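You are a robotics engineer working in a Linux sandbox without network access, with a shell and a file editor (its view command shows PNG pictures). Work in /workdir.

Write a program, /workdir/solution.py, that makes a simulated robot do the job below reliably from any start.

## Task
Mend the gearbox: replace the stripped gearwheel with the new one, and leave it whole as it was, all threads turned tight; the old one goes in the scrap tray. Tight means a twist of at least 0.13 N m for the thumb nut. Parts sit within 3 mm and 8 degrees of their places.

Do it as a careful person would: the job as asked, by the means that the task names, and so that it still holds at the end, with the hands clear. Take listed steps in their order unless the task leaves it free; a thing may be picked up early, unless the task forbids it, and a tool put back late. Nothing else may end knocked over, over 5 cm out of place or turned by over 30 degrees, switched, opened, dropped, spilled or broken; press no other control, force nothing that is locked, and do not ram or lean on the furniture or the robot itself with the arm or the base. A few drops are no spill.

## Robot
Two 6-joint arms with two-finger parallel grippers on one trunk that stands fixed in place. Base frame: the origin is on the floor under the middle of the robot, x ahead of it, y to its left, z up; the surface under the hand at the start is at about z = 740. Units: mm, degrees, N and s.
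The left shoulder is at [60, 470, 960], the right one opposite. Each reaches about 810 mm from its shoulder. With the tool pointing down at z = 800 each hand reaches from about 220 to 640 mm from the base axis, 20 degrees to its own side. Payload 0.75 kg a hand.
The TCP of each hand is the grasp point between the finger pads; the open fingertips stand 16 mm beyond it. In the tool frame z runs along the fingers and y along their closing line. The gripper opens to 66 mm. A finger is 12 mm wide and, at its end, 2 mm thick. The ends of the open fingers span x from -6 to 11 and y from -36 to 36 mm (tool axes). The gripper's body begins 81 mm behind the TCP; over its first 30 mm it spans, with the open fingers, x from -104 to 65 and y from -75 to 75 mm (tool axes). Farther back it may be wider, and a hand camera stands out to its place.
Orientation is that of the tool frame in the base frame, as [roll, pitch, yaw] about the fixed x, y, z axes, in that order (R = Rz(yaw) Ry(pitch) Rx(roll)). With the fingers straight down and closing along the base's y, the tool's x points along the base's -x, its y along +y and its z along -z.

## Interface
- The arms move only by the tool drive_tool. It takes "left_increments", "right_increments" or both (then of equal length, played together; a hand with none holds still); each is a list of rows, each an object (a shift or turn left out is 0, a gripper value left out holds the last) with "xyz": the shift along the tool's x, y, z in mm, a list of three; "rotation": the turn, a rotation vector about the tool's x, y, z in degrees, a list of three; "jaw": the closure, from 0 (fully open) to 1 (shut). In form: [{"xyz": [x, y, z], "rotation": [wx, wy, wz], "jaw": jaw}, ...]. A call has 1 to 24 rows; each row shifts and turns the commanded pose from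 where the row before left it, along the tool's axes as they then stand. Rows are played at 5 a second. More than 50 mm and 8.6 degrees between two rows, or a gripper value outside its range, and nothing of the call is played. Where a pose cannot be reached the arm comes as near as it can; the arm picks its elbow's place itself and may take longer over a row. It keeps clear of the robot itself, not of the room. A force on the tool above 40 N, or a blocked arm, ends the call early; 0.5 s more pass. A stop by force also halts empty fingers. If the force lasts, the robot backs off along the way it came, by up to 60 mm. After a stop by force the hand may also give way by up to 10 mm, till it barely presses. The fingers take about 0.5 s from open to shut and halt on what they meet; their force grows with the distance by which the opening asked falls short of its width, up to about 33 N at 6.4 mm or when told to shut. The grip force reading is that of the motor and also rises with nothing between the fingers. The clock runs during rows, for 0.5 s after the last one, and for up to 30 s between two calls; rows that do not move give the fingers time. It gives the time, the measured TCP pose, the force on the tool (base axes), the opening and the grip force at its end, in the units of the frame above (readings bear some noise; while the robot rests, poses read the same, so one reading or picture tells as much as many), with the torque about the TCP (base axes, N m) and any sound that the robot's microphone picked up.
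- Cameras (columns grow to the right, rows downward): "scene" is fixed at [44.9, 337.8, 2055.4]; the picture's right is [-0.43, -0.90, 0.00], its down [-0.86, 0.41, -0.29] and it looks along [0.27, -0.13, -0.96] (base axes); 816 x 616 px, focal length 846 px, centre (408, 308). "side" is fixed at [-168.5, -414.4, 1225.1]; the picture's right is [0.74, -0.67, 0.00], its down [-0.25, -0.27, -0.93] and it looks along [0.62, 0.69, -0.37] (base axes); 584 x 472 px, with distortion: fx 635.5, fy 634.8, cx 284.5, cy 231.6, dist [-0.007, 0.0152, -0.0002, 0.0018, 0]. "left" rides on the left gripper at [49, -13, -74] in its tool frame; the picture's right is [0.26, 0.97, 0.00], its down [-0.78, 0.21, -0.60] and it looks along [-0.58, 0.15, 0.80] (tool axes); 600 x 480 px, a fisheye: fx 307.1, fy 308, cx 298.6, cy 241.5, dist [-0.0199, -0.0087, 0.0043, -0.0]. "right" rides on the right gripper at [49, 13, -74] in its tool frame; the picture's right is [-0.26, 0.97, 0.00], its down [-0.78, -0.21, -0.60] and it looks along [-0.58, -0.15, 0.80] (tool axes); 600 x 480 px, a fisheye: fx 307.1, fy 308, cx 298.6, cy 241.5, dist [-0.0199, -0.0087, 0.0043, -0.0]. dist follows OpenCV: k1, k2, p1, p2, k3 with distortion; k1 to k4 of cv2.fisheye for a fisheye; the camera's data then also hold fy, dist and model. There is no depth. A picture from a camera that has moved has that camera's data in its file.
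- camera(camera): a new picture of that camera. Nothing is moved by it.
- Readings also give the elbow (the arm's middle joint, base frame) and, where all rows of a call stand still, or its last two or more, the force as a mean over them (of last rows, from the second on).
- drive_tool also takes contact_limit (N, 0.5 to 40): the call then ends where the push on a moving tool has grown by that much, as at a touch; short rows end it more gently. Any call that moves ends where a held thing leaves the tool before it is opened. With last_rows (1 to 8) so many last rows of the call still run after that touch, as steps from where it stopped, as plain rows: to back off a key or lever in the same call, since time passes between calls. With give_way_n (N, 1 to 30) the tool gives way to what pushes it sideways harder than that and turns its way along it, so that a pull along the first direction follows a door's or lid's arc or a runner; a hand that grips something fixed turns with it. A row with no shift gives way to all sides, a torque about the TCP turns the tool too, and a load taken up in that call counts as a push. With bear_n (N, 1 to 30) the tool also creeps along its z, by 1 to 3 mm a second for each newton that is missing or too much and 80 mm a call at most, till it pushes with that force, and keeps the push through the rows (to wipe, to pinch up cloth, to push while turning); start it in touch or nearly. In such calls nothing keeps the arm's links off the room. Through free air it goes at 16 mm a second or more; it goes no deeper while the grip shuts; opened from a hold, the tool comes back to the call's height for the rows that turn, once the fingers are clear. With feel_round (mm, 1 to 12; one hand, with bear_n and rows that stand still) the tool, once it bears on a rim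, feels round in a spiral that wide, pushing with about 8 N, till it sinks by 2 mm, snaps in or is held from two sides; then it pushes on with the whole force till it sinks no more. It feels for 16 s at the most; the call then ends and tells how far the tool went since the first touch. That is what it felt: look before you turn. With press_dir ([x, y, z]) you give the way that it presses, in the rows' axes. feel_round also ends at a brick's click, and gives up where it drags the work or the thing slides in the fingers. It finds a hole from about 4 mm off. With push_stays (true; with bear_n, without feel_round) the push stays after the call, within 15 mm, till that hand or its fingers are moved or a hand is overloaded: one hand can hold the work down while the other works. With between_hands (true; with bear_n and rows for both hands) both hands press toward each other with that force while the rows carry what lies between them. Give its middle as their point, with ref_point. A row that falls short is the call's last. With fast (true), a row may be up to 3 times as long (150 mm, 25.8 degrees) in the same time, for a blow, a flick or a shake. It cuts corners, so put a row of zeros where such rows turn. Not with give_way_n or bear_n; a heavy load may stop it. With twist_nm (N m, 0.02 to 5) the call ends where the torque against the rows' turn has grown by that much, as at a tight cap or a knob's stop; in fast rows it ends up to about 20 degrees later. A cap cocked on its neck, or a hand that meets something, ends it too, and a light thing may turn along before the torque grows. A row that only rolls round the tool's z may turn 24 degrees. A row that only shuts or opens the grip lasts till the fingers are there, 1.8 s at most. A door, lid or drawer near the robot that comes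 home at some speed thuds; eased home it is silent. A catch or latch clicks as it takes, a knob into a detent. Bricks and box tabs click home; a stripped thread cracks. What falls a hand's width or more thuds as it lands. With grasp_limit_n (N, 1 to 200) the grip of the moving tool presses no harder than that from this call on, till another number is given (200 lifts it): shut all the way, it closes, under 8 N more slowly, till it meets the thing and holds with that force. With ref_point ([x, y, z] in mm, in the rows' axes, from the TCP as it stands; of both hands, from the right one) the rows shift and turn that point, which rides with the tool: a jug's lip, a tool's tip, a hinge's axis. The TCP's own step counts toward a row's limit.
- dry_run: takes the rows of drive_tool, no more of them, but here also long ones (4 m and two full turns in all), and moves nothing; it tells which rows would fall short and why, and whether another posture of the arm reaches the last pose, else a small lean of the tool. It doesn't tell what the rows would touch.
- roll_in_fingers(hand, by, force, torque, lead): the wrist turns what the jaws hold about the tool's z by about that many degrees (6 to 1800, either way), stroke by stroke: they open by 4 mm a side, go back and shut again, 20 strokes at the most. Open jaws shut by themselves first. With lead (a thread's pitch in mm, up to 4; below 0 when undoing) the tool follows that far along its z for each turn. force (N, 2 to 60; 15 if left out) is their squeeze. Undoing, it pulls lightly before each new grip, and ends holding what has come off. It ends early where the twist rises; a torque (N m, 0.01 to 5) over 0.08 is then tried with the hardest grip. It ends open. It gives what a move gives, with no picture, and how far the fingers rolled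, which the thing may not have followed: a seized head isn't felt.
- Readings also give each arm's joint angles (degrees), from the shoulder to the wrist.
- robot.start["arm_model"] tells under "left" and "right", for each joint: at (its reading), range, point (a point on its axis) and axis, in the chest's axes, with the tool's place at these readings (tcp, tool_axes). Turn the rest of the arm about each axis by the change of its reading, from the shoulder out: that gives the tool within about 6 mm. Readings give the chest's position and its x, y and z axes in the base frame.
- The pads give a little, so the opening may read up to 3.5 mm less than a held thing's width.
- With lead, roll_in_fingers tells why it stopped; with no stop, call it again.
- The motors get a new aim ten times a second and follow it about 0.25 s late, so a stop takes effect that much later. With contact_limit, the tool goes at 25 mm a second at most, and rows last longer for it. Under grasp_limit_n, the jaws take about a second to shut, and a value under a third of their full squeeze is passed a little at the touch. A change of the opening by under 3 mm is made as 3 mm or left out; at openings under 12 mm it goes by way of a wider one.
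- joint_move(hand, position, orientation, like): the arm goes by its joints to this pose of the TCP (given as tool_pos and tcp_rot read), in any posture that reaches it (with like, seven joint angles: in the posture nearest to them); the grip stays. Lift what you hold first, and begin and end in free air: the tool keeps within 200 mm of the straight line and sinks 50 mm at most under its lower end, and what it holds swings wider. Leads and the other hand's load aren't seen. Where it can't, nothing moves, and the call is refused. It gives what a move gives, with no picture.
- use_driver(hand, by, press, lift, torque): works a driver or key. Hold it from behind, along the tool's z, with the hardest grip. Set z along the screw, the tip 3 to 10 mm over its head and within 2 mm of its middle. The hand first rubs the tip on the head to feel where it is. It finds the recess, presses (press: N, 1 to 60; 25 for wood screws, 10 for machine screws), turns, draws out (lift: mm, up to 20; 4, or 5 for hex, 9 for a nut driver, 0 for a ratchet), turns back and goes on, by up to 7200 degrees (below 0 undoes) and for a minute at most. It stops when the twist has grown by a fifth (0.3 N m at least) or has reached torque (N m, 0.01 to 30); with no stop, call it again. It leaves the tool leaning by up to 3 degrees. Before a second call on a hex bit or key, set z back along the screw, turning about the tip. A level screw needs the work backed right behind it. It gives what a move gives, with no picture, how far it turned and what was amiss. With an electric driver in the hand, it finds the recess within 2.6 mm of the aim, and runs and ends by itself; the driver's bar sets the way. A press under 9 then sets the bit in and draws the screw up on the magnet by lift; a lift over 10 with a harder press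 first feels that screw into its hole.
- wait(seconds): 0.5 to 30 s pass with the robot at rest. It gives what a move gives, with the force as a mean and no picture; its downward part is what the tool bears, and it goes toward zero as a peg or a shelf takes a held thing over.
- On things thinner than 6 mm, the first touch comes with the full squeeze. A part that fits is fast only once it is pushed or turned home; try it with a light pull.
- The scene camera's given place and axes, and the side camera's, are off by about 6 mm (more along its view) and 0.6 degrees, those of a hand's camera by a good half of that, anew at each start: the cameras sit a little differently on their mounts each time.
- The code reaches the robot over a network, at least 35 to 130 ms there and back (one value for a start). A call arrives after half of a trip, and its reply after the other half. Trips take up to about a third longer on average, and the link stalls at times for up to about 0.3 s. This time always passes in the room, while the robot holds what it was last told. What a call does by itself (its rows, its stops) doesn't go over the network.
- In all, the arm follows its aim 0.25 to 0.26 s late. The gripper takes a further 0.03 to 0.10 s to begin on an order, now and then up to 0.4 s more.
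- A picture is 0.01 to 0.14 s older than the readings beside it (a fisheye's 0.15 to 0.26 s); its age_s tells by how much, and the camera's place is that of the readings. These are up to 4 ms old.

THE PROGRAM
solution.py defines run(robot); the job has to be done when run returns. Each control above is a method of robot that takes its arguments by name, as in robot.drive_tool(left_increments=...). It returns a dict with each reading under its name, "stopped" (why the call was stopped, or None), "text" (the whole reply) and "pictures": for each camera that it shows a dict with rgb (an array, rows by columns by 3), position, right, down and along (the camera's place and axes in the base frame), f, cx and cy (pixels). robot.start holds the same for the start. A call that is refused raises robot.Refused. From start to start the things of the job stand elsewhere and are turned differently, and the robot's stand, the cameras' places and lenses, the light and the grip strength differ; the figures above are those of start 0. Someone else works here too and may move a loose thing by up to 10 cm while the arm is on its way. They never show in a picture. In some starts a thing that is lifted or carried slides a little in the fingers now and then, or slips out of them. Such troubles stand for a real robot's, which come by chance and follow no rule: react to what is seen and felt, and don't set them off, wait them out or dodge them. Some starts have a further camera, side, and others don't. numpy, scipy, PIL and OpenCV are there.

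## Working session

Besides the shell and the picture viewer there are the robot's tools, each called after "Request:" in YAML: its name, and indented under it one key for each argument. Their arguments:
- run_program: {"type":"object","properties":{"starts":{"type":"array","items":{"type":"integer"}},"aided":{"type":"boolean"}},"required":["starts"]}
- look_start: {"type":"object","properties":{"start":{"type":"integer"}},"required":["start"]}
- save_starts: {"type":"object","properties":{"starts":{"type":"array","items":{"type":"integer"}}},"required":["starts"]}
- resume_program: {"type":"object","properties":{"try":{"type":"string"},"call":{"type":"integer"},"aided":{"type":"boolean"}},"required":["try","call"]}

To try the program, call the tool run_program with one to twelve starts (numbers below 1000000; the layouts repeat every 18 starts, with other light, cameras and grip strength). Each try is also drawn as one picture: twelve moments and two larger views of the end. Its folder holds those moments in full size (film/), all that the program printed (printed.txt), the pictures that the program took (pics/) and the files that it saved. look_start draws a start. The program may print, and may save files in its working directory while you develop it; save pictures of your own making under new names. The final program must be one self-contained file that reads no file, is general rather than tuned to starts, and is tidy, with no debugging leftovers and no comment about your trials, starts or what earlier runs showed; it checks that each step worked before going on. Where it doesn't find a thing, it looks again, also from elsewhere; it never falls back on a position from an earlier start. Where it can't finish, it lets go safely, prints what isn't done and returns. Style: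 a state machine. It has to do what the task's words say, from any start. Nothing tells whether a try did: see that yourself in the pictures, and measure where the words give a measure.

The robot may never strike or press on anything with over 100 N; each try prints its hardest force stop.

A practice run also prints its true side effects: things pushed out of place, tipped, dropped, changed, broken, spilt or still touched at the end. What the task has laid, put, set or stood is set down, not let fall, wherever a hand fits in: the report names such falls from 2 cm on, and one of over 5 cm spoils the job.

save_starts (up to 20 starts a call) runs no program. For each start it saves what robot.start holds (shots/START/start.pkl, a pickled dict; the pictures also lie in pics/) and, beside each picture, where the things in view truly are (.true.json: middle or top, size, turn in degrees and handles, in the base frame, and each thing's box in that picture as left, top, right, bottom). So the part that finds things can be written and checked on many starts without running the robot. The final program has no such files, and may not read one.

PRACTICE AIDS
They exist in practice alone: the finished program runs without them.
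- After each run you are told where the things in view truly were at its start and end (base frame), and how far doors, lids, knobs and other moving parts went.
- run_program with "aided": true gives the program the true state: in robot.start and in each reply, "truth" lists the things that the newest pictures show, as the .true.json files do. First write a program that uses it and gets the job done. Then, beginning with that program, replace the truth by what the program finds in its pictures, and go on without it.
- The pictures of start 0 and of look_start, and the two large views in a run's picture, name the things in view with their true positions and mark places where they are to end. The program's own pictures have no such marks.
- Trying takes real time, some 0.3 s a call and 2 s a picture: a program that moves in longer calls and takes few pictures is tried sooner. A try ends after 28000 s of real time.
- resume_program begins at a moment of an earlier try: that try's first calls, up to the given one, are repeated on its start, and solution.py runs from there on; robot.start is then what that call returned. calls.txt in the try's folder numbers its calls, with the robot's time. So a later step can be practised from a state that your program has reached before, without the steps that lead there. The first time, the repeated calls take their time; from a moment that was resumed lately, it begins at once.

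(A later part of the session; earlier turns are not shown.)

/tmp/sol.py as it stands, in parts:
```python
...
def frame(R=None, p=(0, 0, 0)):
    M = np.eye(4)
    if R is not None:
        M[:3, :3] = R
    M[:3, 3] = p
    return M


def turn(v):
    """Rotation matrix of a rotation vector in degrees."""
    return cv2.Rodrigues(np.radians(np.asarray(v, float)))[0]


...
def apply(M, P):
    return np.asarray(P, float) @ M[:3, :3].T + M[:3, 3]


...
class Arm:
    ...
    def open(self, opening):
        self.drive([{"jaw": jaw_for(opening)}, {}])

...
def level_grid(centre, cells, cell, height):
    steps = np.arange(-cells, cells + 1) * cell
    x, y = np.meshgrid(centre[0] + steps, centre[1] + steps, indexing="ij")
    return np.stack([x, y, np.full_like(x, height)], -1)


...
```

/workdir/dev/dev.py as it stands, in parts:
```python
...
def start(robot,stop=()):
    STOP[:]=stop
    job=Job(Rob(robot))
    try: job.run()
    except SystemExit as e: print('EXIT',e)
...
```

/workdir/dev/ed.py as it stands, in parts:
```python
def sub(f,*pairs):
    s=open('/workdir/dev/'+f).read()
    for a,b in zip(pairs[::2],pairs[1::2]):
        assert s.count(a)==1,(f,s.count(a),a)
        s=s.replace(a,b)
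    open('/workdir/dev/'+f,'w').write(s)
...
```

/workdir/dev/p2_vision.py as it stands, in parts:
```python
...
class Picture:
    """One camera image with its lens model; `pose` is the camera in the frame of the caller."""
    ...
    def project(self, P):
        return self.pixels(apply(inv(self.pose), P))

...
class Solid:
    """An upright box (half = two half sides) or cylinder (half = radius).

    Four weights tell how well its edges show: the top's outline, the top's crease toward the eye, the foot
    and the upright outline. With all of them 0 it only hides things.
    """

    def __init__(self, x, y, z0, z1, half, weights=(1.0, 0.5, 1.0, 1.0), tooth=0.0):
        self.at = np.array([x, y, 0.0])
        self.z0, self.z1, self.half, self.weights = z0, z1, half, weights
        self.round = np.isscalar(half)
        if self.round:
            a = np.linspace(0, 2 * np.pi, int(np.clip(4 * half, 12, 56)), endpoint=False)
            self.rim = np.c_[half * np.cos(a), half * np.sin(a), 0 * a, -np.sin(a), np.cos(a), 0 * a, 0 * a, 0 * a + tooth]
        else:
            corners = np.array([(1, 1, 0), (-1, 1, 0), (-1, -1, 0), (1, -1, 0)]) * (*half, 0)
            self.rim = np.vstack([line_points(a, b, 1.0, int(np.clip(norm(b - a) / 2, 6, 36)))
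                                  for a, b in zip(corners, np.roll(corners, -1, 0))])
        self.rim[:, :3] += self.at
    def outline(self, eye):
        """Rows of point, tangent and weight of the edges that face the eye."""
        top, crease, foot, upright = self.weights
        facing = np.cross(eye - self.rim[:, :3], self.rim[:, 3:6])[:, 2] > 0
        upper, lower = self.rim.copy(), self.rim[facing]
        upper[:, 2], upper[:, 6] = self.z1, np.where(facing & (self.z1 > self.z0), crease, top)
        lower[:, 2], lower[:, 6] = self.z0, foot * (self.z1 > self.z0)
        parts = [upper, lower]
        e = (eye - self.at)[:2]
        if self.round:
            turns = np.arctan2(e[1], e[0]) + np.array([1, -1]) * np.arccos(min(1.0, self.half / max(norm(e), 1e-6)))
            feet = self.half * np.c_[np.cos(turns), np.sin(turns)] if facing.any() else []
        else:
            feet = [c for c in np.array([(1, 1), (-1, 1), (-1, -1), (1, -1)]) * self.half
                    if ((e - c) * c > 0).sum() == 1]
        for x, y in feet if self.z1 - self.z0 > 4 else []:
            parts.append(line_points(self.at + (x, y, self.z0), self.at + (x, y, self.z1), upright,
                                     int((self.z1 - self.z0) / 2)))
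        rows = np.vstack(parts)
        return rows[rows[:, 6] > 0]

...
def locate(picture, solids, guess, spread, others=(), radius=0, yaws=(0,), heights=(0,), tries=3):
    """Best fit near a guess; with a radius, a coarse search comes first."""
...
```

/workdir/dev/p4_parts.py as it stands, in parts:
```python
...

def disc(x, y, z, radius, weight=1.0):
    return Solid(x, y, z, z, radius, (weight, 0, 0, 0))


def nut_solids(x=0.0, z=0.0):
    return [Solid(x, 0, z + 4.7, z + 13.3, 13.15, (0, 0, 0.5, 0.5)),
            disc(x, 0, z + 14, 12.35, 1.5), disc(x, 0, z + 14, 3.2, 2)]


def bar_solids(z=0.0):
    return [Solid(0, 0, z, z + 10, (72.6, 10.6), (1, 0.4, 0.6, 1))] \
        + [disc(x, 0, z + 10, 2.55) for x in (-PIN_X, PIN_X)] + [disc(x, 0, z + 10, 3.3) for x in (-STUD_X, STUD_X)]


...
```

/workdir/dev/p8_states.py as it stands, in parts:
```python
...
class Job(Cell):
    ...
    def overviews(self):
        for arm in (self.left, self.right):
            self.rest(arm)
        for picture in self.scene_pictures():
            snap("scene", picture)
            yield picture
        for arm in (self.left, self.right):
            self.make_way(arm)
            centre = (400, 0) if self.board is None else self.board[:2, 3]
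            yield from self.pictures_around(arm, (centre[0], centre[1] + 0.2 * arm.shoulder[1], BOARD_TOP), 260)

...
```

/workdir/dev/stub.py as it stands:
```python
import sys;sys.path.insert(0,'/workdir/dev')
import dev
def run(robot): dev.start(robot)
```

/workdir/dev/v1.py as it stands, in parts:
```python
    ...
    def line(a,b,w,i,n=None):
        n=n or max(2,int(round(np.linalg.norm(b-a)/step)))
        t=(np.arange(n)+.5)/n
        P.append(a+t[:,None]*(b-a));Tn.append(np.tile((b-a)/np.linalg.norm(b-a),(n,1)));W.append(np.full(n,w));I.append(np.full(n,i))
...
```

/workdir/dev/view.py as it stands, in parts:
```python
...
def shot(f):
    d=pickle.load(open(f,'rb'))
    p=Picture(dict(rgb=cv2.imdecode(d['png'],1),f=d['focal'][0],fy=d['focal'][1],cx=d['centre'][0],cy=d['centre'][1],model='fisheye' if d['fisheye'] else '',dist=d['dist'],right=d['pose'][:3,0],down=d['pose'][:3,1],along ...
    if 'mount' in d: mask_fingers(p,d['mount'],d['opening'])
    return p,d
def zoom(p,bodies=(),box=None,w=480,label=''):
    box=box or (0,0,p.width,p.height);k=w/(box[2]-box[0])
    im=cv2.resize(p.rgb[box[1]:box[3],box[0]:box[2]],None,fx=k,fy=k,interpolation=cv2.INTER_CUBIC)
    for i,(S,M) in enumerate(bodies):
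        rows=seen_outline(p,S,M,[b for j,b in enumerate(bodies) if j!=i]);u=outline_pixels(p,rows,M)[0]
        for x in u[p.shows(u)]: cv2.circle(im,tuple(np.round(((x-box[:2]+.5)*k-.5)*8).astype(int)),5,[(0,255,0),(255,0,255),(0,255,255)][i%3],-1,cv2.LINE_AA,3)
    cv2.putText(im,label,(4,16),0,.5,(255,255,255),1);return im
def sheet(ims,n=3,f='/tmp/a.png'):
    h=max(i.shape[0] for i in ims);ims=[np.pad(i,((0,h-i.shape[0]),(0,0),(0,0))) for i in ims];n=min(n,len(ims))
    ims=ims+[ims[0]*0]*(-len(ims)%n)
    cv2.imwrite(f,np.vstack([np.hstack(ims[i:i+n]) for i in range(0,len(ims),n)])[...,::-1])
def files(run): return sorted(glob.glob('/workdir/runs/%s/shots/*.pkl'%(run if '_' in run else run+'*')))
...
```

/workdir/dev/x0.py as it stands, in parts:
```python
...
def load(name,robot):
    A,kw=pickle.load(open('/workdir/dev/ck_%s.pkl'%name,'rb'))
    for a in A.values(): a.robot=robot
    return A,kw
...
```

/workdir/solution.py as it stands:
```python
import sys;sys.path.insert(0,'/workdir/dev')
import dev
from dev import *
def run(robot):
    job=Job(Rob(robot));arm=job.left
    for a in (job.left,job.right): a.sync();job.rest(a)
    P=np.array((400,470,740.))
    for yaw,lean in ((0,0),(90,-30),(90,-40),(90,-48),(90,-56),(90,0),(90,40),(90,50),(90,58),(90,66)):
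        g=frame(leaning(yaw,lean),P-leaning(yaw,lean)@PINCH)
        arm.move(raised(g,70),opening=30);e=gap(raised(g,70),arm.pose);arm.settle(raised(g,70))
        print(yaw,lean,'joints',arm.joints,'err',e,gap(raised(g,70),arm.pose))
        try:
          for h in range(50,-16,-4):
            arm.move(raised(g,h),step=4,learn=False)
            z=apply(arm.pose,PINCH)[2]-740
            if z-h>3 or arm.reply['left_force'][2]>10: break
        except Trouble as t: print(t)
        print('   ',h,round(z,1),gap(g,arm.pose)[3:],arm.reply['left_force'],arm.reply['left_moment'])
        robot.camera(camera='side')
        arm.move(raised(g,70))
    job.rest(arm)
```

```bash
cd /workdir/dev; cp stub.py ../solution.py; mkdir -p old/v037; cp p?_*.py old/v037/; cat ed.py
python - <<'E'
from ed import *
sub('p2_vision.py','''    Four weights tell how well its edges show: the top's outline, the top's crease toward the eye, the foot
    and the upright outline. With all of them 0 it only hides things.
    """

    def __init__(self, x, y, z0, z1, half, weights=(1.0, 0.5, 1.0, 1.0), tooth=0.0):
        self.at = np.array([x, y, 0.0])
        self.z0, self.z1, self.half, self.weights = z0, z1, half, weights
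''','''    Four weights tell how well its edges show: the near face's outline, that face's crease toward the eye, the far
    face's outline and the upright outline. With all of them 0 it only hides things. One without thickness is
    a mark on a face, and shows from above or, with `under`, from below.
    """

    def __init__(self, x, y, z0, z1, half, weights=(1.0, 0.5, 1.0, 1.0), tooth=0.0, under=False):
        self.at = np.array([x, y, 0.0])
        self.z0, self.z1, self.half, self.weights, self.under = z0, z1, half, weights, under
''')
sub('p2_vision.py','''        top, crease, foot, upright = self.weights
        facing = np.cross(eye - self.rim[:, :3], self.rim[:, 3:6])[:, 2] > 0
        upper, lower = self.rim.copy(), self.rim[facing]
        upper[:, 2], upper[:, 6] = self.z1, np.where(facing & (self.z1 > self.z0), crease, top)
        lower[:, 2], lower[:, 6] = self.z0, foot * (self.z1 > self.z0)
        parts = [upper, lower]
''','''        face, crease, far_face, upright = self.weights
        thick, from_below = self.z1 > self.z0, eye[2] < (self.z0 + self.z1) / 2
        if not thick and from_below != self.under:
            return self.rim[:0]
        facing = np.cross(eye - self.rim[:, :3], self.rim[:, 3:6])[:, 2] > 0
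        near, far = self.rim.copy(), self.rim[facing]
        near[:, 2], far[:, 2] = (self.z0, self.z1) if from_below else (self.z1, self.z0)
        near[:, 6], far[:, 6] = np.where(facing & thick, crease, face), far_face * thick
        parts = [near, far]
''')
sub('p4_parts.py','''def disc(x, y, z, radius, weight=1.0):
    return Solid(x, y, z, z, radius, (weight, 0, 0, 0))
''','''def disc(x, y, z, radius, weight=1.0, under=False):
    return Solid(x, y, z, z, radius, (weight, 0, 0, 0), under=under)
''')
sub('p4_parts.py','''def bar_solids(''','''NUT_UNDERSIDE = [disc(0, 0, 4, 12.35, 1.5, True), Solid(0, 0, 0, 4, 6.8, (1, 0.7, 0.7, 0)), disc(0, 0, 0, 3.2, 2, True)]
GEAR_UNDERSIDE = [disc(0, 0, 0, 2.3, 2, True)]


def bar_solids(''')
E
cat > t28.py <<'E'
from view import *
S=nut_solids()+NUT_UNDERSIDE
ims=[]
for r,idx in (('036_start8',(100,101,102,103,104,105)),('036_start11',(22,23))):
  for i in idx:
    p,d=shot(files(r)[i-1])
    if len(d.get('S',()))!=3: print(i,d['tag']);continue
    M=d['M'];F=M@frame(turn((180,0,0)),(0,0,12))
    a,sa=locate(p,S,M,(5,5,8,3,3,5),(),8,(0,),(-9,0,9));b,sb=locate(p,S,F,(5,5,8,3,3,5),(),8,(0,),(-9,0,9))
    print(r,i,d['tag'],sa,sb,a[:3,3],b[:3,3])
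    u=np.clip(p.project(apply(M,(0,0,7))),(60,60),(540,420)).astype(int);box=(u[0]-60,u[1]-60,u[0]+60,u[1]+60)
    ims+=[zoom(p,(),box,360,f'{i} {d["tag"]}'),zoom(p,[(S,b)],box,360,'%.2f %.2f'%(sa,sb))]
sheet(ims,4)
E
python t28.py
```

```text
def sub(f,*pairs):
    s=open('/workdir/dev/'+f).read()
    for a,b in zip(pairs[::2],pairs[1::2]):
        assert s.count(a)==1,(f,s.count(a),a)
        s=s.replace(a,b)
    open('/workdir/dev/'+f,'w').write(s)
def between(f,a,b,new):
    s=open('/workdir/dev/'+f).read();assert s.count(a)==1,(a,s.count(a));i=s.index(a);j=s.index(b,i+1) if b else len(s)
    open('/workdir/dev/'+f,'w').write(s[:i]+new+s[j:])
036_start8 100 spot 0.8034223396597364 0.8366503124813224 [259.72 369.21 734.35] [259.35 369.16 752.05]
036_start8 101 closer 0.7234379389145909 0.8123683333822704 [258.06 368.62 737.94] [258.02 368.66 754.62]
036_start8 102 closer 0.7543886824835669 0.8250043465842618 [258.62 368.87 735.69] [258.24 368.73 753.72]
036_start8 103 held 0.7613546778002649 0.8036085184725955 [260.65 368.37 748.54] [260.54 368.   766.43]
104 fix
036_start8 105 held 0.698744569208862 0.8549877418110741 [390.13  28.13 880.67] [390.06  28.31 898.83]
036_start11 22 spot 0.8040278157363541 0.6567610900743241 [459.6  306.45 752.13] [459.56 306.55 768.43]
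036_start11 23 spot 0.3047593739227366 0.2951486098671441 [529.38 140.57 751.35] [521.31 141.88 754.02]
```

View /tmp/a.png

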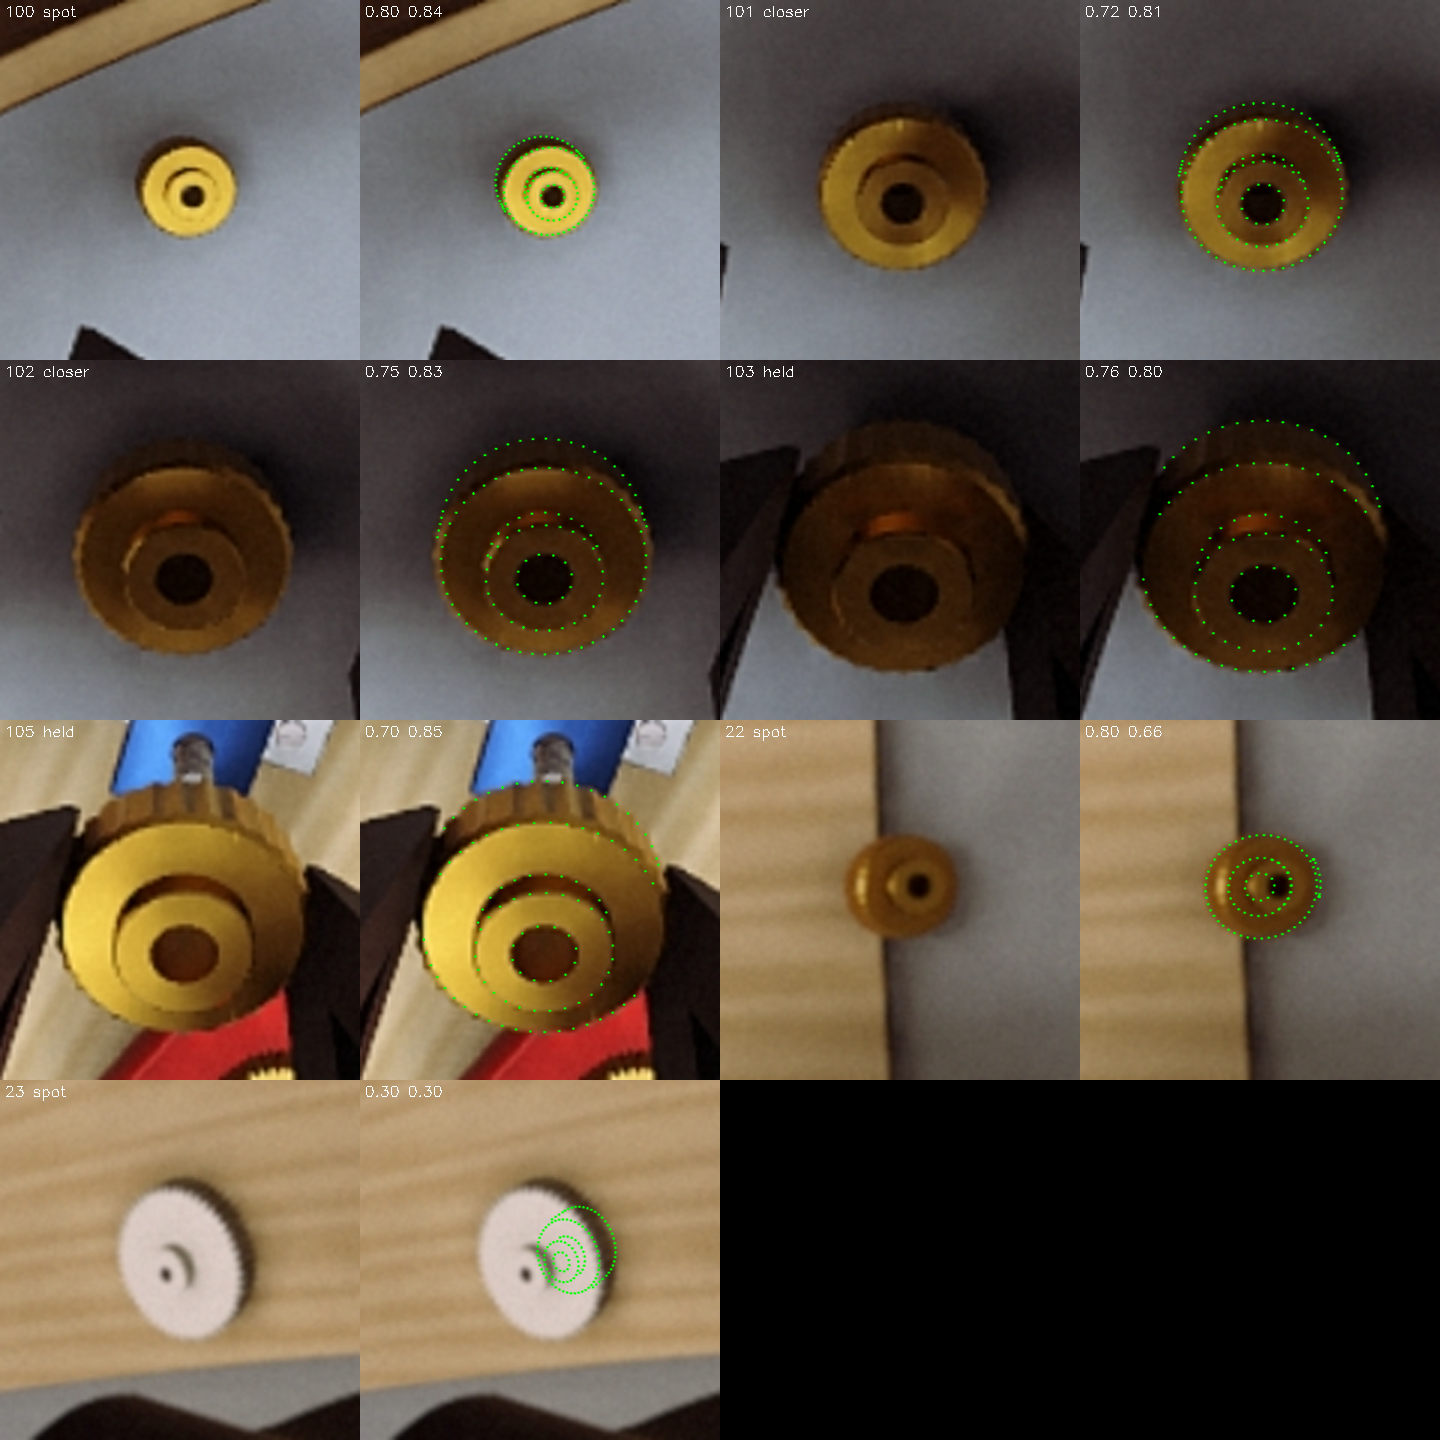

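```bash
cd /workdir/dev; cat > t29.py <<'E'
from p8_states import *
import pickle
ims=[]
for s in (0,3,4,6,9,14,5,8,2,17,10,13):
    st=pickle.load(open(f'/workdir/shots/{s}/start.pkl','rb'));p=Picture(st['pictures']['scene'])
    g=level_grid((450,450),150,3.0,740)[::-1,::-1]
    u=p.project(g).astype(np.float32);im=cv2.remap(p.rgb,u[...,0],u[...,1],cv2.INTER_LINEAR)
    im=cv2.resize(im,(400,400))
    for y in (500,600,700,800): c=int((900-y)/900*400);cv2.line(im,(c,390),(c,400),(255,0,0),1);cv2.line(im,(c,195),(c,205),(255,0,0),1);cv2.putText(im,str(y),(c-12,385),0,.35,(255,255,0),1)
    for x in (200,400,600,800): c=int((900-x)/900*400);cv2.putText(im,str(x)+'-',(370,c+4),0,.35,(255,255,0),1)
    cv2.putText(im,str(s),(4,16),0,.6,(255,0,0),2);ims.append(im)
cv2.imwrite('/tmp/a.png',np.vstack([np.hstack(ims[i:i+4]) for i in range(0,12,4)])[...,::-1])
E
python t29.py
```

```text
(no output)
```

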